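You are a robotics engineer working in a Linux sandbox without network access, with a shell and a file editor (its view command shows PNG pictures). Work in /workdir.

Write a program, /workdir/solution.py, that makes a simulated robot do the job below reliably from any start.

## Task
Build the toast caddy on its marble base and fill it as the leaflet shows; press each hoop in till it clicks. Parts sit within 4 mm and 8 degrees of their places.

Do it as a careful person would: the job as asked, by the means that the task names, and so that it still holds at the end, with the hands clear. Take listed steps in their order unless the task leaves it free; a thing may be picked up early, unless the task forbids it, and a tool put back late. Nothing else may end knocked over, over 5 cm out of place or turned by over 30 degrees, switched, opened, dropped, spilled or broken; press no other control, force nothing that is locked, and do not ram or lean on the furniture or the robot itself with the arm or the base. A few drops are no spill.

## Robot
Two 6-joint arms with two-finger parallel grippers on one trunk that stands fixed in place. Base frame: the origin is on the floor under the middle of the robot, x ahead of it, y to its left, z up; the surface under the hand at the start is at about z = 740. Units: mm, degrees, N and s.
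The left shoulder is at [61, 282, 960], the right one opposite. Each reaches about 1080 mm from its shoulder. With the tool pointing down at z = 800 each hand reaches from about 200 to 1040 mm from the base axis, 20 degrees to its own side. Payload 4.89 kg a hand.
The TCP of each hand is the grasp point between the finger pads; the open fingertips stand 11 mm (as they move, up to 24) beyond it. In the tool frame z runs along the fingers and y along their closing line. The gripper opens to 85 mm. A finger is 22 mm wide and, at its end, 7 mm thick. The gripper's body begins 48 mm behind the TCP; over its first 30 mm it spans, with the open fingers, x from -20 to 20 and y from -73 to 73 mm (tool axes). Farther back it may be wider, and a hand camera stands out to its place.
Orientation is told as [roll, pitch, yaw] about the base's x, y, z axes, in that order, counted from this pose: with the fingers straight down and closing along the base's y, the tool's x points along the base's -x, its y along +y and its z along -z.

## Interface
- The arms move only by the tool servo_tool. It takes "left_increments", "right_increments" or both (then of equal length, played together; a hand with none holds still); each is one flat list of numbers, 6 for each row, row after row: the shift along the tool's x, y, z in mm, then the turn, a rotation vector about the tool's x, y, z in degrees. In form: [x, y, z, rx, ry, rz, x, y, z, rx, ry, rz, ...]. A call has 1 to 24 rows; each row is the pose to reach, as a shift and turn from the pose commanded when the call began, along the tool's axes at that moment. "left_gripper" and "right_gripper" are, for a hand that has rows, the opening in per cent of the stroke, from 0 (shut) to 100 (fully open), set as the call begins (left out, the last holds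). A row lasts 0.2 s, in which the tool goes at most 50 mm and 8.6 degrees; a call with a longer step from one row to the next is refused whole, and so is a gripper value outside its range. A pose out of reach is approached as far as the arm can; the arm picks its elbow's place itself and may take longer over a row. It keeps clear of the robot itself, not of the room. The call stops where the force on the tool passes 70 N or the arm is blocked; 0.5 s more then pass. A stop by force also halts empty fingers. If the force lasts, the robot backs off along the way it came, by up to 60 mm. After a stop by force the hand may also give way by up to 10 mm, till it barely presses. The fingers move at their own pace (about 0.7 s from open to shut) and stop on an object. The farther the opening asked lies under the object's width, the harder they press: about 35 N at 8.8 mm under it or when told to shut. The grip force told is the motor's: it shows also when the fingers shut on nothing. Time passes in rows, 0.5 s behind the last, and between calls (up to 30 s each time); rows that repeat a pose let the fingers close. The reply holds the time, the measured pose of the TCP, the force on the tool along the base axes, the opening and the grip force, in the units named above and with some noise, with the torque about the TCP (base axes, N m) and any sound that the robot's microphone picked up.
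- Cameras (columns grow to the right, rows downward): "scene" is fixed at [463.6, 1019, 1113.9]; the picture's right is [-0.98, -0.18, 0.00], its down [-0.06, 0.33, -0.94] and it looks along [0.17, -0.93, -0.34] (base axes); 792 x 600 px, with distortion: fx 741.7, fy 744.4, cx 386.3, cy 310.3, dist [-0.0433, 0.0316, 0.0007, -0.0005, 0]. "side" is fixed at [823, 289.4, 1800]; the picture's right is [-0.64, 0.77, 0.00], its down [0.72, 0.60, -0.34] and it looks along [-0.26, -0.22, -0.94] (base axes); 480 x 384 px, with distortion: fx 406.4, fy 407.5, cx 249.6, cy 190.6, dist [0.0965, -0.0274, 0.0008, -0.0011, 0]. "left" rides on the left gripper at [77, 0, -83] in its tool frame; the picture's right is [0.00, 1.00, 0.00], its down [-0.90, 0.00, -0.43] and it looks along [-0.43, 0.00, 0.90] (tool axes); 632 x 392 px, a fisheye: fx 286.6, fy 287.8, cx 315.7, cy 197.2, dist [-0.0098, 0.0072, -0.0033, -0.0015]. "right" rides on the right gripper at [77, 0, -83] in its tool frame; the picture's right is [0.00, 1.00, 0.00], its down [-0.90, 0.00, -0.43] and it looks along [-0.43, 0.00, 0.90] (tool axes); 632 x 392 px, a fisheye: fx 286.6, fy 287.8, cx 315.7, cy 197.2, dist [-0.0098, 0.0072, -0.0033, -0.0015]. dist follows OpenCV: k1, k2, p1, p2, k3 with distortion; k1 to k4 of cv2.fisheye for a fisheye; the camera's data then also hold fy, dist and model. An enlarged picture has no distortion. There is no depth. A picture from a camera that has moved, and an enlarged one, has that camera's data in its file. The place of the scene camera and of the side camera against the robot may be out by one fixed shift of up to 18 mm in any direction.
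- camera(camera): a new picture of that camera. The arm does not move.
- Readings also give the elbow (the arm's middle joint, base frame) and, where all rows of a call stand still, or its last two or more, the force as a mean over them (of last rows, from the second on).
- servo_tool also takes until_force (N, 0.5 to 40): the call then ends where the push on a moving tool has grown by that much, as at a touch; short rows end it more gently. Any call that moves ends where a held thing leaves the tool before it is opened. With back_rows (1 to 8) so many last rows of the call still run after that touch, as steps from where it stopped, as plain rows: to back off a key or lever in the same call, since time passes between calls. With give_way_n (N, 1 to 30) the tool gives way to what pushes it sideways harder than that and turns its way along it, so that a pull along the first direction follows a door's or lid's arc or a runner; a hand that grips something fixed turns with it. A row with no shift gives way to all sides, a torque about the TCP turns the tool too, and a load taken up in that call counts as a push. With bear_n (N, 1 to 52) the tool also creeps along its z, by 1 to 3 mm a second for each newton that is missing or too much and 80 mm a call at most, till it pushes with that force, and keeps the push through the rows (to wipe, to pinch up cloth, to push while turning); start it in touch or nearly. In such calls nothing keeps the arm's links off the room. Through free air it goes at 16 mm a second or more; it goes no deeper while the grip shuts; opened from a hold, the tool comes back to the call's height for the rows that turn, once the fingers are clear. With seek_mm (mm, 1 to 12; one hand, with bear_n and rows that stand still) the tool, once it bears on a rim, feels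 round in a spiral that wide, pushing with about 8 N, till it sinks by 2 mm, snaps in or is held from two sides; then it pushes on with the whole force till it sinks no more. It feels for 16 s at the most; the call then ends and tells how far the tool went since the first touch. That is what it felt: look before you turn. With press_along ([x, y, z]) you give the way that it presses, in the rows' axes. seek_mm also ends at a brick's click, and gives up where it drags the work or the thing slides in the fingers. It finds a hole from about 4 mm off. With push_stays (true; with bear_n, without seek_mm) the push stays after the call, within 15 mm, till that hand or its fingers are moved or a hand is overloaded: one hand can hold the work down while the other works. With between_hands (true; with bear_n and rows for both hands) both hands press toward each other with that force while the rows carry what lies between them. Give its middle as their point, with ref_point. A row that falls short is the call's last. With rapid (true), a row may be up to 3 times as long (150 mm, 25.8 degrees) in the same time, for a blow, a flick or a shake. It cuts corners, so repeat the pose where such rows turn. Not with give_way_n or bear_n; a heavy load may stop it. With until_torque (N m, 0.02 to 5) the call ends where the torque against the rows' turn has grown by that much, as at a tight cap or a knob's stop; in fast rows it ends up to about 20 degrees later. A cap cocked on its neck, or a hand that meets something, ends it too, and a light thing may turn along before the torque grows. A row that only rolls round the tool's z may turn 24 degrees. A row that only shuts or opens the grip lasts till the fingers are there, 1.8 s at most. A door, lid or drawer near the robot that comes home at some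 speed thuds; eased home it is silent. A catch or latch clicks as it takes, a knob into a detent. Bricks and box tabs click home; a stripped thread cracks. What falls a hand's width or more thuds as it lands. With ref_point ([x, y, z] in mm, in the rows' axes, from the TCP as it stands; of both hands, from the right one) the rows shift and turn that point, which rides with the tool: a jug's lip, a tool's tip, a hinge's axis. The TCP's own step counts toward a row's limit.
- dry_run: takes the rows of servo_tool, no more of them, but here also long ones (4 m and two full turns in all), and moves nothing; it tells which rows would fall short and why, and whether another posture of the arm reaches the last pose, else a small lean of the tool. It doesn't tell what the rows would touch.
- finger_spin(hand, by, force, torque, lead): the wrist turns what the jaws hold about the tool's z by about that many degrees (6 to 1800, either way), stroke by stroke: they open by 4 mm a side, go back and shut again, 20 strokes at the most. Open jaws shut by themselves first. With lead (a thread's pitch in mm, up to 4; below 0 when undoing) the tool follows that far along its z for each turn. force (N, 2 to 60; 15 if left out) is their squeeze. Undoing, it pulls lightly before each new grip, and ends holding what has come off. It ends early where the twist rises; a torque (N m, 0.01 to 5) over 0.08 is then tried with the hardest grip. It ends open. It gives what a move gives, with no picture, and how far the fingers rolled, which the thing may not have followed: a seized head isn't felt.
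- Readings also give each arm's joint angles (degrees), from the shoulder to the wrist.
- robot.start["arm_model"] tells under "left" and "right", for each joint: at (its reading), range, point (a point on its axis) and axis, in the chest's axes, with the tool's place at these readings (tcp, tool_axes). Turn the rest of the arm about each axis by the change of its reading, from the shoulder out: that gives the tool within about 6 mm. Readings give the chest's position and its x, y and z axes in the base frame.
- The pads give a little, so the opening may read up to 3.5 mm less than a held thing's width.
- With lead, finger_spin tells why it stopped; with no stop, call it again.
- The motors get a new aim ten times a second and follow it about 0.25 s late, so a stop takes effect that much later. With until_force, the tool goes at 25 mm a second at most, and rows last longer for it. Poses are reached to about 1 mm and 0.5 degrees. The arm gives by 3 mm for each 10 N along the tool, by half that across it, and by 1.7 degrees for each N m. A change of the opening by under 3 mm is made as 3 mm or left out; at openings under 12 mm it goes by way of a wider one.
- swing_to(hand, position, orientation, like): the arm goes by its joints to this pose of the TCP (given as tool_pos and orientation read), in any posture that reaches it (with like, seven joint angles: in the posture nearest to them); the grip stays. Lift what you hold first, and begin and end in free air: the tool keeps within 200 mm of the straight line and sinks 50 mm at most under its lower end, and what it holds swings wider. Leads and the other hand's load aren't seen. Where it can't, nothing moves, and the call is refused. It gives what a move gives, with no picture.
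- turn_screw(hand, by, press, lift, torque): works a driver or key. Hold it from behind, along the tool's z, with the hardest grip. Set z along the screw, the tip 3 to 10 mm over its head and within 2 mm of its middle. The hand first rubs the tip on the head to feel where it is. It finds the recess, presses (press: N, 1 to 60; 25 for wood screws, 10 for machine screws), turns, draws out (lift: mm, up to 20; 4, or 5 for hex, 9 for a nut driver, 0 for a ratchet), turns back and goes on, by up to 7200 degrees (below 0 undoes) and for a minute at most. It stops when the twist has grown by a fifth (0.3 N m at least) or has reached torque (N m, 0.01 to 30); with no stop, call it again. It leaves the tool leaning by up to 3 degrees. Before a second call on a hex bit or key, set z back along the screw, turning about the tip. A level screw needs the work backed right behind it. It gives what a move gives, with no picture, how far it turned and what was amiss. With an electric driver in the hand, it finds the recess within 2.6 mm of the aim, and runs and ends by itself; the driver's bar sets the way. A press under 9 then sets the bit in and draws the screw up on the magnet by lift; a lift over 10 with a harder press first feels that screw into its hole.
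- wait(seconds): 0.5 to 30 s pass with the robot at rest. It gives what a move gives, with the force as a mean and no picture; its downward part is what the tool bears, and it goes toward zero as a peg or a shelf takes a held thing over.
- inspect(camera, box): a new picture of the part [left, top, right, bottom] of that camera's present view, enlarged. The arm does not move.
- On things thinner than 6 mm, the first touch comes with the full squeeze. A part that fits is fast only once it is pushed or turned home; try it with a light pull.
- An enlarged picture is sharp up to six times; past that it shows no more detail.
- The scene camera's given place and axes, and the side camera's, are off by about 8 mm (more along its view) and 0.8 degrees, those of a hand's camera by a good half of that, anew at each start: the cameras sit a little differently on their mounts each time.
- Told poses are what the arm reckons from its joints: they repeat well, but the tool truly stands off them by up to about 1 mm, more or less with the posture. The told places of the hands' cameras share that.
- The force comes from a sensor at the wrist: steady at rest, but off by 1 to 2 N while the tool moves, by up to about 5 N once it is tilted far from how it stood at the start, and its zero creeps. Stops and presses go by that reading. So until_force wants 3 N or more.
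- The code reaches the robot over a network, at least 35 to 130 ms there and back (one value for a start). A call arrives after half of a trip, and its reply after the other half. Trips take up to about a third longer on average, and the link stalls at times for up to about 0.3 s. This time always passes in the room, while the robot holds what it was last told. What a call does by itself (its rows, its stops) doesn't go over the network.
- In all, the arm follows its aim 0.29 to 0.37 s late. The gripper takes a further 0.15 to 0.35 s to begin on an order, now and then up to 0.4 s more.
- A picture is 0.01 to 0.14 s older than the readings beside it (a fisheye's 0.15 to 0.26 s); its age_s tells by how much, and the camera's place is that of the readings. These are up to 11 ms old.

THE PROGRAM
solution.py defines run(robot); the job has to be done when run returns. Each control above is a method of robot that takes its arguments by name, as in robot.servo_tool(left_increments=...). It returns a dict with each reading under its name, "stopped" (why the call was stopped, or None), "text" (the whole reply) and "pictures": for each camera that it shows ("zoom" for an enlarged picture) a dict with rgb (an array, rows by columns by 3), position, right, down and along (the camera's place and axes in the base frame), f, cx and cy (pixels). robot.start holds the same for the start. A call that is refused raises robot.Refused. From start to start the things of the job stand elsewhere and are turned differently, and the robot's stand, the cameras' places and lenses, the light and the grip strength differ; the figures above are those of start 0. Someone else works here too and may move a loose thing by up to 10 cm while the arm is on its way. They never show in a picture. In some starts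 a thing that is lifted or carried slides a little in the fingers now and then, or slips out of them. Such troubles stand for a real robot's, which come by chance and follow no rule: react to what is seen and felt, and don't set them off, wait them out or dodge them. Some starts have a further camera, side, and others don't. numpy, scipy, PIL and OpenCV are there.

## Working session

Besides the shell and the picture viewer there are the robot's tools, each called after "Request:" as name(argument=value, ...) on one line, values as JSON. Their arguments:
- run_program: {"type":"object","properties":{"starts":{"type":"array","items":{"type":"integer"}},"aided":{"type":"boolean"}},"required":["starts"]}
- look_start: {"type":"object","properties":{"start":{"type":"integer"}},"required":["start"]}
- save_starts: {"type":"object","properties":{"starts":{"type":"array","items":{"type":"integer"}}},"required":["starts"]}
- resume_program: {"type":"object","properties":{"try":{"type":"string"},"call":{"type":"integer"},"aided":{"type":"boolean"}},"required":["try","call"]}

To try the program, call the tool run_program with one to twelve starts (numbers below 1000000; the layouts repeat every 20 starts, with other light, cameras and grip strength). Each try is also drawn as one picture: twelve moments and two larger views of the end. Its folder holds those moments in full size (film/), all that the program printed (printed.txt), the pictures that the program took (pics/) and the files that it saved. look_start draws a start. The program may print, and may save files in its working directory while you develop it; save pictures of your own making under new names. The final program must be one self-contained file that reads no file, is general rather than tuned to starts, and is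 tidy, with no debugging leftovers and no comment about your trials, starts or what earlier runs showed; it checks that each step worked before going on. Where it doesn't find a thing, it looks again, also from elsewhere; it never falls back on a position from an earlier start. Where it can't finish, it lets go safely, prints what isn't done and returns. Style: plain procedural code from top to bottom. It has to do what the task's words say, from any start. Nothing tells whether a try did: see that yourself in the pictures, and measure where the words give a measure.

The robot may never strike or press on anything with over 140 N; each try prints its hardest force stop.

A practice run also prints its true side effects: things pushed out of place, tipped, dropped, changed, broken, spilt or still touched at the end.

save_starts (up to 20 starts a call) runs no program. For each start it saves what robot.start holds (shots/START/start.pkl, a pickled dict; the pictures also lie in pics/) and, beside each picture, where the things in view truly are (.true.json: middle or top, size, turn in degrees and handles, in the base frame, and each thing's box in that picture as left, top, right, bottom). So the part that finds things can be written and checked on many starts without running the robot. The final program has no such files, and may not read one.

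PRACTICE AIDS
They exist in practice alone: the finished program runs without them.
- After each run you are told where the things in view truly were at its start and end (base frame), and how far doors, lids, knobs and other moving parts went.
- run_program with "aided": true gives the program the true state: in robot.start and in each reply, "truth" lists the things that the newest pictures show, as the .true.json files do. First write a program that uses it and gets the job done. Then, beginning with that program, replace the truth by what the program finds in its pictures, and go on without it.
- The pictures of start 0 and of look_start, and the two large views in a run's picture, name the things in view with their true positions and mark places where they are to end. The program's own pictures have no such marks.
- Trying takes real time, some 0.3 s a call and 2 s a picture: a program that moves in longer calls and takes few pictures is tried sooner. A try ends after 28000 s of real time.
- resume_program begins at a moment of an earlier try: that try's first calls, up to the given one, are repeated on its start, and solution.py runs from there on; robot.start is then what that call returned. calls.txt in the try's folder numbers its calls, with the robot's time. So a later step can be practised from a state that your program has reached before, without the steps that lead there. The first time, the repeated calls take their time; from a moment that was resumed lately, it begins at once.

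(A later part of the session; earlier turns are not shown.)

```bash
cd /workdir && ls src dev && cat src/a_head.py src/b_motion.py
```

```text
dev:
e1.py
e2.py
e3.py
e4.py
gaps.py
hoopset.py
lib0.py
lib1.py
margins.py
mkdrop.sh
mkresume.py
mkscen.sh
off.py
picks.py
potfits.py
potset.py
prof.py
show.py
src_old
sub.py
t1.py
t2.py
t3.py
t4.py
t5.py
t6.py
t7.py
t8.py
t9.py
t_cal.py
t_col.py
t_hoop.py
t_hoop2.py
t_pot.py
t_pot2.py
t_stand.py
x_toast.py
y_drop.py
y_drop_old.py
y_scen.py

src:
a_head.py
b_motion.py
c_vision.py
d_find.py
e_grip.py
f_task.py
x_debug.py
"""Builds the toast caddy as the leaflet shows: five hoops, two pots, four slices of toast.

Parts are found with the hand cameras: roughly by matching their plan in a picture laid flat on
the table, then exactly by fitting their outline to the edges in enlarged pictures.
A pose is a pair (position, rotation matrix) in the base frame; units are mm, degrees and N.
"""
from contextlib import suppress
from functools import partial

import cv2
import numpy as np
from scipy.ndimage import gaussian_filter1d, map_coordinates, maximum_filter, maximum_filter1d
from scipy.spatial import cKDTree
from scipy.spatial.transform import Rotation

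# ---------------------------------------------------------------- sizes of the parts

TABLE_Z = 740.0
BOARD_SIZE = (300.0, 300.0, 10.0)
BASE_SIZE = (95.0, 226.0, 22.0)
STAND_SIZE = (90.0, 260.0, 14.0)
STAND_PITCH = 50.0
HOOP_PITCH = 24.0
HOOP_SPAN = 60.0
HOOP_HEIGHT = 66.5
HOOP_BEND = 18.0
WIRE = 5.0
HOLE_RADIUS = 2.95
HOLE_DEPTH = 16.0
WELL_OFFSET = 83.0
WELL_DEPTH = 16.0
WELL_RADIUS = 22.7
POT_SIZE = 44.0
POT_CHAMFER = 2.0
MOUTH_RADIUS = 19.5
TOAST_THICKNESS = 11.5
TOAST_HEIGHT = 76.0
TOAST_PEAK_X = 7.0
TOAST_PITCH = 66.0
TOAST_PROFILE = np.array([
    (-69.5, 0), (68, 0), (66.6, 17.4), (63.7, 28.9), (55.7, 42.2), (45.3, 50.8), (33.7, 59.6), (21.4, 68),
    (13.7, 73), (6.9, 75.5), (-0.9, 74.6), (-8.4, 69.4), (-20.7, 56), (-32.3, 42.2), (-40.1, 34),
    (-46.9, 24.5), (-51.1, 16.7), (-60.1, 9.3), (-66.8, 5.4)])

MARBLE_TINT = np.array([1.04, 1.0, 0.96])

HANDS = ("left", "right")
STROKE = 85.0
FINGER_WIDTH = 22.0
HEADROOM = 132.0
UP = np.array([0.0, 0.0, 1.0])
DOWN = np.diag([-1.0, 1.0, -1.0])
# Balls (x, y, z, radius) in the tool's frame that cover the fingers, the camera, the gripper and the wrist.
HAND_BALLS = np.array([(0, 42, 0, 22), (0, -42, 0, 22), (0, 42, -45, 35), (0, -42, -45, 35), (77, 0, -83, 25),
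                       (0, 0, -100, 48), (0, 0, -165, 55), (0, 0, -230, 60), (0, 0, -300, 95)], float)

state = {}


class Setback(Exception):
    """A step did not go as planned; it is tried again after a fresh look."""


# ---------------------------------------------------------------- geometry

def unit(vectors):
    return vectors / (np.linalg.norm(vectors, axis=-1, keepdims=True) + 1e-12)


def turn(vector):
    """The rotation matrix of a rotation vector."""
    return Rotation.from_rotvec(np.array(vector, float), degrees=True).as_matrix()


def turn_vector(rotation):
    return Rotation.from_matrix(rotation).as_rotvec(degrees=True)


def yawed(angle):
    return turn([0, 0, angle])


def heading(direction):
    return np.degrees(np.arctan2(direction[1], direction[0]))


def wrapped(angle, period=360.0):
    return (angle + period / 2) % period - period / 2


def angle_between(first, second):
    return np.degrees(np.arccos(np.clip(unit(first) @ unit(second), -1, 1)))


def placed(pose, points):
    """Points given in the frame of the pose, in the outer frame."""
    return pose[0] + np.asarray(points, float) @ pose[1].T


def local(pose, points):
    return (np.asarray(points, float) - pose[0]) @ pose[1]


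def compose(outer, inner):
    return placed(outer, inner[0]), outer[1] @ inner[1]


def inverse(pose):
    return -pose[0] @ pose[1], pose[1].T


def shifted(pose, offset):
    return placed(pose, offset), pose[1]


def box_corners(low, high):
    return np.array([(x, y, z) for x in (low[0], high[0]) for y in (low[1], high[1])
                     for z in (low[2], high[2])], float)


def fingertip_reach(opening):
    """How far the fingertips stand beyond the TCP: they swing on an arc as they shut."""
    return 24.0 - 13.0 * (max(opening - 8.0, 0.0) / (STROKE - 8.0)) ** 2.3


def axes_from(x, z):
    return np.column_stack([x, np.cross(z, x), z])


def frame_along(axis):
    """The least turn that takes z to the axis."""
    pivot = np.cross(UP, axis) + [1e-9, 0, 0]
    return turn(unit(pivot) * angle_between(UP, axis))


def on_table(points):
    """Which points are on the open table, and not behind the foot of the leaflet that stands beyond the base."""
    x, y, _ = np.moveaxis(points, -1, 0)
    base_x, base_y, _ = state["base"][0]
    return (x > 250) & (x < 960) & (abs(y) < 720) & ((x < base_x + 235) | (abs(y - base_y) > 270))


# ---------------------------------------------------------------- moving the arms

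def command(control, **arguments):
    try:
        reply = getattr(state["robot"], control)(**arguments)
    except state["robot"].Refused as refusal:
        raise Setback(f"the robot refused a move ({refusal})")
    state["reply"].update(reply)
    return reply


def tool_pose(hand):
    angles = state["reply"][hand + "_orientation"]
    return (np.array(state["reply"][hand + "_tool_pos"], float),
            Rotation.from_euler("xyz", angles, degrees=True).as_matrix() @ DOWN)


def opening_of(hand):
    return state["reply"][hand + "_width"]


def grip_force(hand):
    return state["reply"][hand + "_gripper_force"]


def other(hand):
    return "right" if hand == "left" else "left"


def side_of(hand):
    return 1 if hand == "left" else -1


def nearer_hand(point):
    return "left" if point[1] > 0 else "right"


def rows_to(hand, poses):
    """The poses as shifts and turns from where the tool is."""
    origin = inverse(tool_pose(hand))
    return [np.append(shift, turn_vector(rotation)) for shift, rotation in (compose(origin, pose) for pose in poses)]


def in_reach(hand, poses):
    reply = command("dry_run", **{hand + "_increments": np.ravel(rows_to(hand, poses)).tolist()})
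    return "fall short" not in reply["text"]


def servo(hand, rows, opening=None, **options):
    """Runs the rows. Returns whether they ended early at a touch."""
    options[hand + "_increments"] = np.ravel(rows).tolist()
    if opening is not None:
        options[hand + "_gripper"] = float(np.clip(100 * opening / STROKE, 0, 100))
    reply = command("servo_tool", **options)
    stopped = reply["stopped"] or ""
    state["clicked"] |= any(word in str(reply.get("heard")) for word in ("snap", "click"))
    for holder, (part, _) in list(state["held"].items()):
        if opening_of(holder) < part["width"] - 3.6 or (holder == hand and "left the tool" in stopped):
            state["last seen"] = held_pose(holder)[0]
            del state["held"][holder]
            raise Setback(f"the {part['kind']} slipped out of the fingers")
    if stopped and "until_force" not in options:
        raise Setback(stopped)
    return bool(stopped)


def held_pose(hand):
    return compose(tool_pose(hand), state["held"][hand][1])


def set_opening(hand, opening):
    servo(hand, [np.zeros(6)], opening)


def yaw_and_tilt(rotation):
    """A tool's orientation as a yaw, and the tilt away from pointing straight down that precedes it."""
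    x, y, z, w = Rotation.from_matrix(rotation @ DOWN).as_quat()
    yaw = wrapped(np.degrees(2 * np.arctan2(z, w)))
    return yaw, turn_vector(yawed(-yaw) @ rotation @ DOWN)


def path_between(start, goal, step):
    """Poses on the straight way to the goal, easing in and out, without what is finer than the arm can do.
    The wrist never turns through the back, where its stop is."""
    shift = np.where(abs(goal[0] - start[0]) > 0.4, goal[0] - start[0], 0)
    rotation = goal[1] if np.linalg.norm(turn_vector(start[1].T @ goal[1])) > 0.45 else start[1]
    (first_yaw, first_tilt), (last_yaw, last_tilt) = yaw_and_tilt(start[1]), yaw_and_tilt(rotation)
    angle = np.hypot(last_yaw - first_yaw, np.linalg.norm(last_tilt - first_tilt))
    count = int(np.ceil(max(np.linalg.norm(shift) / step, angle / 7.0, 1e-6)))
    shares = np.cumsum(np.convolve(np.ones(count) / count, [0.5, 0.5]))
    return [(start[0] + share * shift,
             yawed(first_yaw + share * (last_yaw - first_yaw))
             @ turn(first_tilt + share * (last_tilt - first_tilt)) @ DOWN) for share in [*shares, 1.0]]


def move(hand, goal, opening=None, step=40.0, **options):
    """Goes straight to the goal. Returns whether the move ended early at a touch."""
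    path = path_between(tool_pose(hand), goal, step)
    for leg in np.array_split(np.arange(len(path)), int(np.ceil(len(path) / 22))):
        if servo(hand, rows_to(hand, [path[i] for i in leg]), opening, **options):
            return True
        if miss(hand, path[leg[-1]]) > 12:
            raise Setback("the arm does not get where it should")
        opening = None
    return False


def miss(hand, goal):
    """How far the tool is from the goal, with a degree counted as a millimetre."""
    return np.linalg.norm(rows_to(hand, [goal]))


def settle(hand, goal, tolerance=1.3):
    for _ in range(2):
        if miss(hand, goal) > tolerance:
            move(hand, goal, step=15.0)
    if miss(hand, goal) > 3:
        raise Setback("the arm does not reach its goal")


def moved_by(hand, shift):
    position, rotation = tool_pose(hand)
    return position + shift, rotation


def feel(hand, goal, force=5.0, step=5.0):
    """Goes slowly to the goal. Returns whether it touched something on the way."""
    return move(hand, goal, step=step, until_force=force)


def back_off(hand, distance):
    move(hand, shifted(tool_pose(hand), (0, 0, -distance)), step=20.0)


def at_height(pose, z):
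    return np.append(pose[0][:2], z), pose[1]


def clear_height(hand):
    """The TCP's height at which the hand and its load pass over all that stands on the table."""
    load = state["held"][hand][0]["height"] if hand in state["held"] else 0
    return state["table"] + HEADROOM + load


def rise(hand, z=None):
    z = z or clear_height(hand)
    if tool_pose(hand)[0][2] < z - 3:
        move(hand, at_height(tool_pose(hand), z), step=25.0)


def parking(hand):
    return np.array([480.0, 500.0 * side_of(hand), state["table"] + 300]), DOWN


def park(hand):
    if miss(hand, parking(hand)) > 10:
        rise(hand)
        move(hand, parking(hand))


def hands_gap(first, second):
    """The room between two hands at these poses."""
    first, second = (placed(pose, HAND_BALLS[:, :3]) for pose in (first, second))
    radii = HAND_BALLS[:, 3]
    return np.min(np.linalg.norm(first[:, None] - second, axis=-1) - radii[:, None] - radii)


def travel(hand, goal, opening=None):
    """Goes to the goal, or over it where it lies low, without sweeping through things on the table.
    The other hand is parked first if it is in the way, or if the arms would cross."""
    rise(hand)
    over = at_height(goal, max(goal[0][2], clear_height(hand)))
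    way = path_between(tool_pose(hand), over, 30.0) + path_between(over, goal, 30.0)
    neighbour = tool_pose(other(hand))
    if side_of(hand) * (goal[0][1] - neighbour[0][1]) < 30 or min(hands_gap(pose, neighbour) for pose in way) < 15:
        park(other(hand))
    move(hand, over, opening)
```

```bash
cd /workdir && cat src/e_grip.py
```

```text
# ---------------------------------------------------------------- choosing a grip

def slab(pose, size):
    """Points on the top of something flat."""
    return placed(pose, flat_grid(np.multiply(size[:2], -0.5), np.multiply(size[:2], 0.5) + 1, 0, 3.5)).reshape(-1, 3)


def wire_skin(hoops):
    return (wire_points(hoops)[:, None] + WIRE / 2 * np.vstack([np.eye(3), -np.eye(3)])).reshape(-1, 3)


def pot_skin(pose):
    half = POT_SIZE / 2
    bands = [(half, z) for z in np.linspace(-half, half, 9)] + [(r, z) for r in (7, 15) for z in (-half, half)]
    return placed(pose, np.vstack([np.column_stack([circle(radius, 36), np.full(36, z)]) for radius, z in bands]))


def surroundings(place, hoops, pots):
    """Points on the table round the place and on all that stands on it, given the loose hoops and pots."""
    leaflet = state["base"][0] + (260, 0, 108), turn([0, -52, 0])
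    clouds = [slab((np.append(place[:2], state["table"]), np.eye(3)), (260, 260)), slab(leaflet, (330, 460)),
              slab(state["base"], BASE_SIZE), wire_skin(hoops + seated("hoop"))]
    clouds += [pot_skin(pose) for pose in pots + seated("pot")]
    if "stand" in state:
        clouds += [slab(state["stand"], STAND_SIZE), slab(shifted(state["stand"], (60, 0, -STAND_SIZE[2])), BOARD_SIZE)]
    if "rack" in state:
        clouds += [slab(state["rack"], BOARD_SIZE), slab(shifted(state["rack"], (-19, 0, TOAST_HEIGHT)), (136, 210))]
    points = np.vstack(clouds)
    return points[np.linalg.norm((points - place)[:, :2], axis=1) < 190]


def clearance(tool, opening, tip, points):
    """How near the open hand comes to the points on its way to this pose; below zero if it runs into them.
    What the fingertips only just come down on does not count."""
    points = local(tool, points)
    points = points[points[:, 2] < tip - 3]
    points[:, 1] = abs(points[:, 1])
    nearest = 50.0
    for low, high in (((-11, -50, -500), (11, opening / 2 + 10, tip + 50)),
                      ((-20, -50, -500), (20, opening / 2 + 32, tip - 36)), ((-45, -50, -500), (105, 45, -52))):
        beyond = np.maximum(low - points, points - high)
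        distances = np.linalg.norm(np.maximum(beyond, 0), axis=1) + np.minimum(beyond.max(1), 0)
        nearest = distances.min(initial=nearest)
    return nearest


def room_below(tool, opening, tip, points):
    """How much farther than this pose the fingertips could go down."""
    x, y, z = local(tool, points).T
    return np.clip(z[(abs(x) < 13) & (abs(y) < opening / 2 + 9)].min(initial=100) - tip, -3, 30)


def end_grips(part, pose, pitches):
    """Tool poses on the part's top, or on the bottom of a pot that is upside down. A pot may be taken aslant."""
    if part["kind"] != "pot":
        return [compose(twin, part["grip"]) for twin in twins(part, pose) if 0 in pitches]
    if pose[1][2, 2] < 0:
        pose = pose[0], pose[1] @ turn([180, 0, 0])
    pivot = (POT_SIZE / 2 - 9) * UP
    grips = [compose((pivot, turn([0, pitch, 0])), (part["grip"][0] - pivot, DOWN)) for pitch in pitches]
    return [compose(twin, grip) for twin in twins(part, pose)[::6] for grip in grips]


def side_grips(part, pose):
    """Tool poses across a pot near its bottom, or across a hoop's leg; they leave the top free for the other hand."""
    spots, depth = {"pot": ([(0, 0, -12)], 10), "toast": ([], 0),
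                    "hoop": ([(x * HOOP_SPAN / 2, 0, z) for x in (-1, 1) for z in (32, 22, 12)], 2)}[part["kind"]]
    axis = pose[1][:, 2]
    square = axes_from(axis, unit(axis * axis[2] - UP + [1e-6, 0, 0]))
    tools = []
    for roll, pitch in [(roll, 0) for roll in (0, -6, 6, -15, 15, -30, 30, -45, 45)] + [(0, -15), (0, 15)]:
        rotation = square @ turn([roll, pitch, 0])
        reach = fingertip_reach(part["width"]) - depth + FINGER_WIDTH / 2 * np.tan(np.radians(abs(pitch)))
        tools += [(placed(pose, spot) - reach * rotation[:, 2], rotation @ yawed(flip))
                  for spot in spots for flip in (0, 180)]
    return tools


def crowding(room):
    return 40 * np.exp(-room / 3)


def grip_cost(part, tool, opening, points):
    tip = fingertip_reach(part["width"])
    yaw, tilt = yaw_and_tilt(tool[1])
    failures = sum(np.linalg.norm(tool[0] - tried[0]) < 6 and np.trace(tool[1].T @ tried[1]) > 2.9
                   for tried in state["grips tried"])
    return (crowding(clearance(tool, opening, tip, points)) + crowding(2 * room_below(tool, opening, tip, points) + 6)
            + 0.5 * crowding((opening - part["width"]) / 2)
            + 0.15 * np.linalg.norm(tilt) + 0.02 * abs(yaw) + 0.15 * max(abs(yaw) - 100, 0) + 8 * failures)


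def lies_under(pose, hoops):
    """Whether the wire of other hoops passes over this one."""
    gaps = wire_points(hoops)[:, None] - wire_points([pose])
    return np.any((np.linalg.norm(gaps[..., :2], axis=-1) < WIRE) & (gaps[..., 2] > 2))


def choose_grip(part, poses):
    """The roomiest grip within reach on any of the like parts, as (hand, part's pose, tool's pose, opening)."""
    hoops = poses if part["kind"] == "hoop" else []
    first = placed(poses[0], part["box"].mean(0))
    pots = pots_beside(part, first) if first[2] < state["table"] + 38 else []
    choices = []
    for rank, pose in enumerate(poses):
        others = [hoop for hoop in hoops if hoop is not pose]
        points, own = surroundings(pose[0], others, pots), wire_skin([pose] if hoops else [])
        handicap = 40 * lies_under(pose, others) + (10 + 0.4 * np.linalg.norm((pose[0] - first)[:2]) if rank else 0)
        for extra, tools, openings in ((0, end_grips(part, pose, [0]), part["wide"]),
                                       (2, end_grips(part, pose, [-8, 8]), part["wide"]),
                                       (6, side_grips(part, pose), part["wide"][bool(hoops):]),
                                       (11, end_grips(part, pose, [-45, -25, 25, 45]), part["wide"])):
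            for tool in tools:
                if tool[1][2, 2] < -0.62 and abs(yaw_and_tilt(tool[1])[0]) < 140:
                    tips = placed(tool, (0, 0, fingertip_reach(part["width"]) - 8))
                    near = np.vstack([points, own[np.linalg.norm(own - tips, axis=1) > 34]])
                    cost, opening = min((grip_cost(part, tool, opening, near), opening) for opening in openings)
                    choices.append((handicap + extra + cost, pose, tool, opening))
    for _, pose, tool, opening in sorted(choices, key=lambda choice: choice[0])[:120]:
        start, high = shifted(tool, (0, 0, -65)), state["table"] + HEADROOM + 4
        way = [(np.array([500, tool[0][1], high + 60]), DOWN), at_height(start, high),
               start, tool, at_height(tool, high + part["height"])]
        for hand in (nearer_hand(pose[0]), other(nearer_hand(pose[0]))):
            if in_reach(hand, way):
                return hand, facing(part, pose, tool[1]), tool, opening
    raise Setback(f"no hand can get at the {part['kind']}")


# ---------------------------------------------------------------- taking parts

def slant(in_hand):
    """The angle between a held part's axis and the fingers; it is zero for a part that hangs by its top."""
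    return angle_between(in_hand[1][:, 2], -UP)


def crosswise(in_hand):
    return 60 < slant(in_hand) < 120


def close_on(hand, part, pose):
    """Toast is gripped in a single stroke to just under its thickness; a further small step would crush it."""
    in_hand, opening = compose(inverse(tool_pose(hand)), pose), opening_of(hand)
    set_opening(hand, part["tight"])
    if abs(opening_of(hand) - part["width"]) > 3.5:
        set_opening(hand, opening)
        raise Setback(f"the fingers did not close on the {part['kind']}")
    state["held"][hand] = part, in_hand


def let_go(hand):
    state["last seen"] = held_pose(hand)[0]
    part, _ = state["held"].pop(hand)
    set_opening(hand, part["loose"])


def tool_for(hand, pose):
    """The tool's pose that puts the held part at this pose."""
    return compose(pose, inverse(state["held"][hand][1]))


def lift(hand, part):
    """Frees the gripped part. A hoop that stands aslant may be wedged in a hole, so it is first set upright."""
    gripped, pose = tool_pose(hand), held_pose(hand)
    if part["kind"] == "hoop" and 5 < angle_between(pose[1][:, 2], UP) < 25:
        foot = max(placed(pose, hole_places(2)), key=lambda point: point[2])
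        righting = frame_along(pose[1][:, 2]).T
        feel(hand, tool_for(hand, (foot + 2 * UP + righting @ (pose[0] - foot), righting @ pose[1])), 12)
    if feel(hand, moved_by(hand, 32 * UP), 10):
        feel(hand, gripped)
        let_go(hand)
        raise Setback(f"the {part['kind']} does not come free")


def pick(part, hand, pose, tool, opening):
    """Comes down along the fingers, makes sure that the part is still there, grips it and lifts it.
    On a hoop's leg the fingers go a little farther, or till they touch what it lies on."""
    state["grips tried"].append(tool)
    by_leg = part["kind"] == "hoop" and crosswise(compose(inverse(tool), pose))
    travel(hand, shifted(tool, (0, 0, -65)), opening)
    settle(hand, shifted(tool, (0, 0, -65)), 3.0)
    if feel(hand, shifted(tool, (0, 0, -7 * by_leg))):
        raise Setback("the hand met something on its way down")
    outline = above(hoop_outline, STAND_SIZE[2] + 2) if part["kind"] == "hoop" else part["outline"]
    found, support = fit(outline, pose, [look(hand, placed(pose, part["box"]))], (1, 1, 0.1, 1, 0.3, 1))
    if support < 0.55 or np.linalg.norm(found[0] - pose[0]) > 4:
        raise Setback(f"the {part['kind']} is not where it was")
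    aside = local(tool_pose(hand), placed(found, local(pose, placed(tool, (0, 0, 12)))))[1]
    if abs(aside) > 1.2:
        move(hand, shifted(tool_pose(hand), (0, aside, 0)))
    if by_leg:
        feel(hand, shifted(tool_pose(hand), (0, 0, 9)), 4.0, 1.5)
    close_on(hand, part, found)
    lift(hand, part)


def hand_over(giver):
    """Passes a part that is held crosswise to the other hand, which takes it by its top.
    The hands lean towards each other, so that neither has to lie level."""
    taker, side = other(giver), side_of(giver)
    part, in_hand = state["held"][giver]
    top, along = unit(np.array([0, -side, 1.0])), unit(np.array([0, -side, -1.0]))
    rotation = axes_from(top, along) @ axes_from(unit(in_hand[1][:, 2] * [1, 1, 0]), UP).T
    park(taker)
    travel(giver, (np.array([470.0, 0, state["table"] + 150]), rotation))
    pose = held_pose(giver)
    if part["kind"] == "hoop":
        pose, _ = fit(hoop_outline, pose, [look(giver, placed(pose, part["box"]))], (2, 2, 2, 3, 3, 3), (0, 0, 30))
    pose = facing(part, pose, axes_from(along if part["kind"] == "pot" else unit(0.6 * along - [1, 0, 0]), -top))
    move(taker, shifted(compose(pose, part["grip"]), (0, 0, -110)), part["wide"][0])
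    spread = (2, 2, 1, 3, 3, 2) if part["kind"] == "pot" else (0.5, 2.5, 0.5, 2, 0.5, 2)
    pose, support = fit(part["outline"], pose, [look(taker, placed(pose, part["box"]))], spread)
    if support < 0.35:
        raise Setback(f"the {part['kind']} is not seen in the hand")
    tool = compose(pose, part["grip"])
    gap = -local(tool_pose(giver), placed(tool, (0, 0, fingertip_reach(part["width"])))) @ (top @ rotation)
    tool = shifted(tool, (0, 0, -max(gap + 15, 0)))
    move(taker, shifted(tool, (0, 0, -45)))
    settle(taker, shifted(tool, (0, 0, -45)))
    if feel(taker, tool):
        raise Setback("the hands met")
    close_on(taker, part, pose)
    let_go(giver)
    back_off(giver, 80)
    park(giver)


def set_down(hand):
    """Puts what the hand holds on the free table in front of the robot, as upright as the hand can lean.
    A pot that is upside down comes to lie on its side."""
    side, in_hand = side_of(hand), state["held"][hand][1]
    lean = -slant(in_hand) if in_hand[1][0, 2] < 0 and slant(in_hand) < 60 else min(slant(in_hand), 60)
    tool = np.array([390.0, 60.0 * side, state["table"] + 20]), turn([-side * lean, 0, 0]) @ yawed(90 * side) @ DOWN
    travel(hand, tool)
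    move(hand, at_height(tool, state["table"] + 110))
    feel(hand, tool)
    let_go(hand)
    back_off(hand, 60)
    rise(hand)
```

```bash
cd /workdir && cat src/f_task.py
```

```text
# ---------------------------------------------------------------- putting parts in

def watch(hand, part):
    """Stations the free hand, on its own side, so that its camera sees the part's place from the side."""
    height, angle = {"hoop": (30, 62), "pot": (26, 25), "toast": (60, 62)}[part["kind"]]
    target = placed(state["base"], np.append(part["place"][0][:2], height))
    yaw = -side_of(hand) * max(angle - side_of(hand) * yaw_of(state["base"]), 25)
    goal = viewpoint(hand, target, yaw, 58, 315)
    if miss(hand, goal) > 5:
        rise(hand)
        move(hand, goal, STROKE)


def two_views(hand, part, pose):
    """The part and the base as both cameras see them."""
    corners = np.vstack([placed(pose, part["box"]), top_corners(state["base"], BASE_SIZE)])
    own = look(hand, corners)
    refit_base(own)
    return [own, registered(look(other(hand), corners))]


def measure_in_hand(hand):
    part, _ = state["held"][hand]
    pose = held_pose(hand)
    pivot = local(pose, placed(tool_pose(hand), (0, 0, 12)))
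    pose, support = fit_or_widen(part["outline"], pose, two_views(hand, part, pose), (2, 1.2, 2, 2, 4, 1), pivot)
    if support < 0.45:
        raise Setback(f"the {part['kind']} is not seen in the hand")
    state["held"][hand] = part, compose(inverse(tool_pose(hand)), pose)


def line_up(hand, part):
    """Brings the held part over its place, and corrects for how it sits in the fingers."""
    def goal():
        return tool_for(hand, shifted(place_of(part), (0, 0, part["gap"])))

    for _ in range(4):
        if feel(hand, goal()):
            move(hand, moved_by(hand, 7 * UP))
        measure_in_hand(hand)
        if miss(hand, goal()) < 4:
            break
    else:
        raise Setback(f"the {part['kind']} cannot be brought over its place")
    settle(hand, goal())
    foot = (0, 0, part["box"][0, 2])
    for _ in range(3):
        shift = (placed(place_of(part), foot) - placed(held_pose(hand), foot)) * [1, 1, 0]
        if np.linalg.norm(shift) > 0.72:
            move(hand, moved_by(hand, shift))


def push_till_click(hand, most, travel_limit):
    """Presses down a little at a time, till the click is heard, the force is reached or the way is used up."""
    start = tool_pose(hand)
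    for _ in range(int(travel_limit / 2)):
        if state["clicked"] or state["reply"][hand + "_wrist_force"][2] > most:
            break
        servo(hand, [np.append(-2 * UP @ start[1], np.zeros(3))] * 2)


def press_hoop(hand, part):
    """Presses on the middle of the bar with the shut fingertips, set crosswise to it."""
    tool = compose(place_of(part), ((HOOP_HEIGHT + fingertip_reach(0)) * UP, yawed(90 * side_of(hand)) @ DOWN))
    rise(hand, tool[0][2] + 20)
    move(hand, shifted(tool, (0, 0, -20)), 0)
    settle(hand, shifted(tool, (0, 0, -20)))
    if feel(hand, shifted(tool, (0, 0, 4))):
        push_till_click(hand, 55, 30)


def put_in(hand, part):
    def height():
        return local(place_of(part), held_pose(hand)[0])[2]

    travel(hand, tool_for(hand, place_of(part)))
    if not refit_base(look(hand, top_corners(state["base"], BASE_SIZE))):
        find_base(other(hand))
        raise Setback("the base is not where it was")
    watch(other(hand), part)
    line_up(hand, part)
    state["clicked"] = False
    goal = moved_by(hand, -(height() + (0.5 if part["kind"] == "toast" else 3)) * UP)
    feel(hand, goal)
    if part["kind"] != "toast" and 6 < height() < HOLE_DEPTH - 1.2:
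        feel(hand, goal, 12)
    if height() > 6:
        raise Setback(f"the {part['kind']} does not go in")
    if part["kind"] == "hoop":
        push_till_click(hand, 0.45 * grip_force(hand), 10)
    let_go(hand)


def pose_in_seat(hand, part):
    """The pose of the part, if it is seen at its place."""
    travel(hand, compose(place_of(part), part["grip"]))
    watch(other(hand), part)
    views = two_views(hand, part, place_of(part))
    outline = above(part["outline"], 2 - part["place"][0][2])
    pose, support = fit_or_widen(outline, place_of(part), views, (2, 1.5, 1.5, 2, 2, 1))
    return pose if support > 0.55 else None


# ---------------------------------------------------------------- the job

def find(part):
    """The poses at which the part, or others like it, can be had. If it was last seen at its place, that comes first."""
    place = place_of(part)[0]
    if state["last seen"] is not None and np.linalg.norm((state["last seen"] - place)[:2]) < 30:
        pose = pose_in_seat(nearer_hand(place), part)
        if pose is not None and (in_place(part, pose) or part["kind"] == "toast"):
            return [pose]
    poses = {"hoop": find_hoops, "pot": partial(find_pot, part), "toast": find_toast}[part["kind"]]()
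    if not poses:
        raise Setback(f"no {part['kind']} is to be seen")
    return poses


def holder():
    return next(iter(state["held"]))


def install(part):
    """Seats the part, starting from whatever the hands hold and the cameras see."""
    if not state["held"]:
        poses = find(part)
        if in_place(part, poses[0]):
            if part["kind"] == "hoop" and not state["clicked"]:
                travel(nearer_hand(poses[0][0]), compose(place_of(part), part["grip"]))
                press_hoop(nearer_hand(poses[0][0]), part)
            return
        pick(part, *choose_grip(part, poses))
    _, in_hand = state["held"][holder()]
    if crosswise(in_hand):
        hand_over(holder())
    elif part["kind"] == "pot" and slant(in_hand) > 15:
        set_down(holder())
        raise Setback("the pot has been set down for a better grip")
    hand = holder()
    put_in(hand, part)
    if part["kind"] == "hoop" and not state["clicked"]:
        press_hoop(hand, part)
    pose = pose_in_seat(hand, part)
    if pose is None or not in_place(part, pose):
        raise Setback(f"the {part['kind']} does not sit in its place")


def recover():
    """Draws both hands back out of whatever they were at, the empty ones first."""
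    for hand in sorted(HANDS, key=lambda hand: hand in state["held"]):
        if hand not in state["held"] and opening_of(hand) < 12:
            set_opening(hand, 15.5)
        if tool_pose(hand)[1][2, 2] > -0.98:
            with suppress(Setback):
                back_off(hand, 70)
                rise(hand)
            move(hand, parking(hand))
        rise(hand)


def persist(name, step, *arguments):
    """Tries a step, several times if need be. Returns whether it was done."""
    for attempt in range(8):
        try:
            if attempt:
                recover()
            step(*arguments)
            return True
        except Setback as setback:
            print(f"{name}: {setback}")
    return False


def withdraw():
    recover()
    for hand in list(state["held"]):
        set_down(hand)
    for hand in HANDS:
        park(hand)


def run(robot):
    state.clear()
    state.update({"robot": robot, "reply": dict(robot.start), "table": TABLE_Z, "held": {}, "clicked": False,
                  "to do": make_parts(), "done": [], "lens": {hand: robot.start["pictures"][hand] for hand in HANDS},
                  "balance": {hand: np.ones(3, np.float32) for hand in HANDS}})
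    state["mount"] = {hand: compose(inverse(tool_pose(hand)), camera_pose(state["lens"][hand])) for hand in HANDS}
    state["base"] = spot_base([make_view(hand, state["lens"][hand]) for hand in HANDS])[0]
    if all(persist(f"{hand} camera", calibrate_camera, hand) for hand in ("right", "left")):
        for part in list(state["to do"]):
            state.update({"last seen": None, "grips tried": [], "clicked": False})
            if not persist(part["name"], install, part):
                break
            state["done"].append(state["to do"].pop(0))
    persist("withdrawing", withdraw)
    if state["to do"]:
        print("Not done:", ", ".join(part["name"] for part in state["to do"]))
    else:
        print("The caddy is built and filled.")
```

```bash
cd /workdir && cat src/d_find.py
```

```text
# ---------------------------------------------------------------- the parts

def make_parts():
    """The parts in the leaflet's order. 'place' is where a part belongs, in the frame of the base; 'grip' is the
    tool's pose on its top; 'height' is how far it hangs below the TCP; 'gap' is how far over its place it is lined up.
    The openings are for coming down on it ('wide'), for holding it ('tight') and for letting go ('loose')."""
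    def at(x, y, z, yaw=0):
        return np.array([x, y, z], float), yawed(yaw)

    def gripped(x, top, depth, width):
        return np.array([x, 0, top - depth + fingertip_reach(width)]), DOWN

    half = POT_SIZE / 2
    hoops = [dict(kind="hoop", name=f"hoop {5 - slot}", slot=slot, outline=hoop_outline,
                  box=box_corners((-33, -3, 0), (33, 3, HOOP_HEIGHT)), height=HOOP_HEIGHT - 15, gap=HOLE_DEPTH + 7,
                  place=at(0, (slot - 2) * HOOP_PITCH, -HOLE_DEPTH), grip=gripped(0, HOOP_HEIGHT, 15, WIRE),
                  width=WIRE, wide=(32.0, 16.0), tight=0.0, loose=14.0) for slot in (4, 3, 2, 1, 0)]
    pots = [dict(kind="pot", name=name, likeness=likeness, filling=filling,
                 outline=partial(pot_outline, likeness=likeness, filling=filling),
                 box=box_corners((-half,) * 3, (half,) * 3), height=POT_SIZE - 10, gap=WELL_DEPTH + 7,
                 place=at(0, side * WELL_OFFSET, half - WELL_DEPTH, -90 * side), grip=gripped(0, half, 19, POT_SIZE),
                 width=POT_SIZE, wide=(66.0, 54.0), tight=0.0, loose=56.0)
            for name, likeness, filling, side in (("butter pot", blue_likeness, butter_tone, 1),
                                                  ("jam pot", red_likeness, jam_tone, -1))]
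    slices = [dict(kind="toast", name=f"slice {gap + 1}", outline=toast_outline,
                   box=box_corners((-68, -6, 0), (68, 6, TOAST_HEIGHT)), height=TOAST_HEIGHT - 13, gap=HOOP_HEIGHT + 14,
                   place=at(0, (1.5 - gap) * HOOP_PITCH, 0),
                   grip=gripped(TOAST_PEAK_X, TOAST_HEIGHT, 14, TOAST_THICKNESS),
                   width=TOAST_THICKNESS, wide=(30.0,), tight=10.7, loose=15.5) for gap in range(4)]
    return hoops + pots + slices


def place_of(part):
    return compose(state["base"], part["place"])


def seated(kind):
    return [place_of(part) for part in state["done"] if part["kind"] == kind]


def in_place(part, pose):
    shift, rotation = compose(inverse(place_of(part)), facing(part, pose, place_of(part)[1] @ DOWN))
    middle = part["box"].mean(0)
    return np.linalg.norm(shift + rotation @ middle - middle) < 3.3 and np.linalg.norm(turn_vector(rotation)) < 6


def twins(part, pose):
    """The poses in which a round or symmetric part looks the same."""
    turns = {"pot": range(0, 360, 2), "hoop": (0, 180), "toast": (0,)}[part["kind"]]
    return [(pose[0], pose[1] @ yawed(angle)) for angle in turns]


def facing(part, pose, tool_rotation):
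    return max(twins(part, pose), key=lambda twin: np.trace(tool_rotation.T @ twin[1] @ DOWN))


# ---------------------------------------------------------------- looking

def viewpoint(hand, target, yaw, slope, distance):
    """The tool's pose whose camera faces the target from that distance, looking `slope` degrees off straight down."""
    eye, axes = state["mount"][hand]
    rotation = yawed(yaw) @ turn([0, angle_between(axes[:, 2], UP) - slope, 0]) @ DOWN
    return target - rotation @ (eye + distance * axes[:, 2]), rotation


def look(hand, points, margin=10.0):
    """An enlarged picture of the points and a margin (mm) round them."""
    lens = dict(state["lens"][hand], hand=hand, tool=tool_pose(hand))
    pixels = project(lens, points)
    pad = margin * lens["f"] / np.linalg.norm(np.mean(points, axis=0) - eye_pose(lens)[0])
    size = np.array(lens["rgb"].shape[1::-1])
    low = np.clip(pixels.min(0) - pad, 0, size - 40).astype(int)
    high = np.clip(pixels.max(0) + pad, low + 40, size).astype(int)
    return make_view(hand, command("inspect", camera=hand, box=[*low.tolist(), *high.tolist()])["pictures"]["zoom"])


def look_from(hand, points, yaw, slope, distance, margin=10.0):
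    position, rotation = viewpoint(hand, np.mean(points, axis=0), yaw, slope, distance)
    travel(hand, (np.clip(position, (320, -720, 0), (810, 720, 2000)), rotation), STROKE)
    return look(hand, points, margin)


def whole_view(hand):
    return make_view(hand, command("camera", camera=hand)["pictures"][hand])


def overviews(hand):
    """Whole pictures of the table from one place after another, for as long as the caller asks for more."""
    for x, y in ((500, 220), (430, 400), (430, 20), (620, 330), (620, 60), (520, -180)):
        park(other(hand))
        travel(hand, (np.array([x, y * side_of(hand), state["table"] + 310.0]), DOWN), STROKE)
        yield whole_view(hand)


def views_round(place, reach):
    """Pictures of a place from the left, the front and the right."""
    corners = place + box_corners((-reach, -reach, -20), (reach, reach, 25))
    return [look_from(nearer_hand(place), corners, yaw, 28, 330, 20) for yaw in (-85, 0, 85)]


def top_corners(pose, size):
    return placed(pose, box_corners((-size[0] / 2, -size[1] / 2, 0), (size[0] / 2, size[1] / 2, 0)))


def yaw_of(pose):
    return heading(pose[1][:, 0])


def levelled(pose, z):
    return np.append(pose[0][:2], z), yawed(yaw_of(pose))


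# ---------------------------------------------------------------- finding the base

def view_base(hand, base, yaw, slope, distance, margin=15.0):
    return look_from(hand, top_corners(base, BASE_SIZE), yaw_of(base) + yaw, slope, distance, margin)


def base_guesses(hand):
    yield state["base"]
    for overview in overviews(hand):
        yield from spot_base([overview])


def find_base(hand):
    """Returns the view in which the base was recognised."""
    park(other(hand))
    for guess in base_guesses(hand):
        if guess[0][0] < 820:
            view = view_base(hand, guess, 0, 10, 280, 25)
            base, support = fit(base_outline, guess, [view], (8, 8, 3, 0.4, 0.4, 3))
            if support > 0.6:
                state["base"] = levelled(base, state["table"] + BASE_SIZE[2])
                return view
    raise Setback("the marble base is not to be seen")


def calibrate_camera(hand):
    """Finds the camera's place on the hand, and its colour cast, from the marble base."""
    views = [find_base(hand)]
    views += [view_base(hand, state["base"], yaw * side_of(hand), slope, distance)
              for yaw, slope, distance in ((70, 18, 200), (0, 24, 210), (-70, 36, 390))]
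    base, support = calibrate(hand, state["base"], views, (8, 8, 0.7, 0.1, 0.1, 3))
    if support < 0.6:
        raise Setback("the views of the base disagree")
    state["table"] = base[0][2] - BASE_SIZE[2]
    state["base"] = levelled(base, base[0][2])
    colours, seen = sample(views[0], placed(base, flat_grid((-22, -55), (22, 55), 0, 1.0)))
    colours = colours[seen & (colours.max(-1) < 245)]
    if len(colours) > 100:
        marble = np.median(colours, axis=0)
        state["balance"][hand] *= marble[1] / marble * MARBLE_TINT


def refit_base(view):
    """Takes the base's pose anew from the view of the hand that works on it. Returns whether it was seen."""
    part, in_hand = state["held"].get(view["hand"], (None, None))
    if part and part["kind"] == "pot":
        view = dict(view, load=in_hand[0])
    base, support = fit(base_outline, state["base"], [view], (2, 2, 0, 0, 0, 0.7))
    if support > 0.45:
        state["base"] = base
    return support > 0.45


def registered(view):
    """The view shifted so that it shows the base where the working hand has found it."""
    base, support = fit(base_outline, state["base"], [view], (1.5, 1.5, 1, 0.1, 0.1, 0.4))
    if support < 0.4:
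        return view
    return dict(view, tool=compose(state["base"], compose(inverse(base), view["tool"])))


# ---------------------------------------------------------------- finding hoops

def holder_guesses(hand, name, spot):
    if name in state:
        yield state[name]
    for overview in overviews(hand):
        score, pose = spot([overview])
        if score > 0.35:
            yield pose


def hoops_in_stand():
    for guess in holder_guesses("left", "stand", spot_stand):
        view = look_from("left", top_corners(guess, STAND_SIZE) + 20 * UP, yaw_of(guess) + 30, 30, 290, 30)
        stand, support = fit(stand_outline, guess, [view], (8, 8, 0, 0, 0, 3))
        if support > 0.5:
            state["stand"] = stand
            fits = [fit(above(hoop_outline, STAND_SIZE[2] + 2), shifted(stand, (0, slot * STAND_PITCH, -STAND_SIZE[2])),
                        [view], (1, 1, 0.3, 5, 0.5, 1.5), (0, 0, 7)) for slot in range(-2, 3)]
            return [pose for pose, support in fits if support > 0.76]
    return []


def hoop_guesses(known):
    """Places where a hoop may have fallen, the likeliest first."""
    if state["last seen"] is not None:
        yield state["last seen"]
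    doubtful = []
    for hand in HANDS:
        for overview in overviews(hand):
            spots = spot_hoops(overview, known)
            doubtful += spots
            yield from (place for merit, place in spots if merit > 0.62)
    for name in ("base", "stand"):
        if name in state:
            yield from placed(state[name], [(0, y, 0) for y in (-85, 0, 85)])
    yield from (place for _, place in sorted(doubtful, key=lambda spot: -spot[0])[:10])


def examine_hoop(place, known):
    """Looks from three sides for a hoop that is not among the known ones. Returns its pose, if there is one."""
    views = views_round(place, 55)
    best, best_support = None, 0.72
    for pose in solve_hoop(views, place, known):
        for _ in range(2):
            pose, support = fit(hoop_outline, pose, views, (1.5, 1.5, 1.5, 3, 3, 3), (0, 0, 35))
        if support > best_support and all(np.linalg.norm(pose[0] - other_hoop[0]) > 4 for other_hoop in known):
            best, best_support = pose, support
    return best


def fallen_hoop(known):
    tried = []
    for place in hoop_guesses(known):
        place = np.append(place[:2], state["table"] + 15)
        if all(np.linalg.norm(place - spot) > 25 for spot in tried):
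            tried.append(place)
            pose = examine_hoop(place, known)
            if pose is not None:
                state["last seen"] = placed(pose, (0, 0, HOOP_HEIGHT / 2))
                return [pose]
    return []


def find_hoops():
    """The hoops that are not yet seated; one that has fallen comes first."""
    standing = hoops_in_stand()
    known = standing + seated("hoop")
    return (fallen_hoop(known) if len(known) < 5 else []) + standing


# ---------------------------------------------------------------- finding pots and toast

def mouth_evidence(part, pose, views):
    """Above zero if the filling shows at the pot's z end, or fails to at the other one."""
    evidence = 0.0
    for view in views:
        eye = local(pose, eye_pose(view)[0])
        if abs(eye[2]) > POT_SIZE / 2 + 0.22 * np.linalg.norm(eye):
            end = np.sign(eye[2])
            face = [np.column_stack([circle(radius, 36), np.full(36, end * POT_SIZE / 2)]) for radius in range(8, 19)]
            evidence += end * np.percentile(part["filling"](sample(view, placed(pose, face))[0]), 85)
    return evidence


def examine_pot(part, place):
    """Looks from three sides at what may be the pot. Returns its pose, if it is.
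    A pot that stands on an end is taken to be the right way up unless it has had a fall."""
    views = views_round(place, 37)
    best, best_support = None, 0.6
    for pose in solve_pot(views, part["likeness"], place):
        rising = pose[1][2, 2]
        if (rising if abs(rising) > 0.7 and state["last seen"] is None else mouth_evidence(part, pose, views)) < 0:
            pose = pose[0], pose[1] @ turn([180, 0, 0])
        for _ in range(2):
            pose, support = fit(part["outline"], pose, views, (1.5, 1.5, 1.5, 4, 4, 0))
        if support > best_support and pose[0][2] > state["table"] + 16 and abs(pose[0][2] - place[2]) < 45:
            best, best_support = pose, support
    return best


def pot_guesses(part, view):
    """Places where the view may show the pot: on the table and the boards, or caught on the seated hoops."""
    low, high = ([place for merit, place, _ in pot_blobs(view, part["likeness"], state["table"] + height) if merit > 0.2]
                 for height in (27, 90))
    return low + [place for place in high if np.all(abs(local(state["base"], place)[:2]) < (45, 105))]


def find_pot(part):
    refused = []
    for hand in HANDS:
        for overview in overviews(hand):
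            for place in pot_guesses(part, overview):
                if len(refused) < 8 and all(np.linalg.norm(place - spot) > 30 for spot in refused):
                    pose = examine_pot(part, place)
                    if pose is not None:
                        return [pose]
                    refused.append(place)
    return []


def pots_beside(part, place):
    """Other pots that lie near the place, which the hand has just looked at."""
    view = whole_view(nearer_hand(place))
    poses = [examine_pot(pot, spot) for pot in state["to do"] if pot["kind"] == "pot" and pot is not part
             for spot in pot_guesses(pot, view)[:1] if np.linalg.norm(spot - place) < 110]
    return [pose for pose in poses if pose is not None]


def find_toast():
    for rack in holder_guesses("right", "rack", spot_rack):
        corners = placed(rack, box_corners((-87, -105, 0), (49, 105, TOAST_HEIGHT)))
        view = look_from("right", corners, yaw_of(rack), 15, 300, 20)
        for slot in (1.5, 0.5, -0.5, -1.5):
            guess = shifted(rack, (-19, slot * TOAST_PITCH, 0))
            pose, support = fit(toast_outline, guess, [view], (7, 7, 0.3, 3, 0.3, 3))
            if support > 0.6:
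                state["rack"] = rack
                return [pose]
    return []
```

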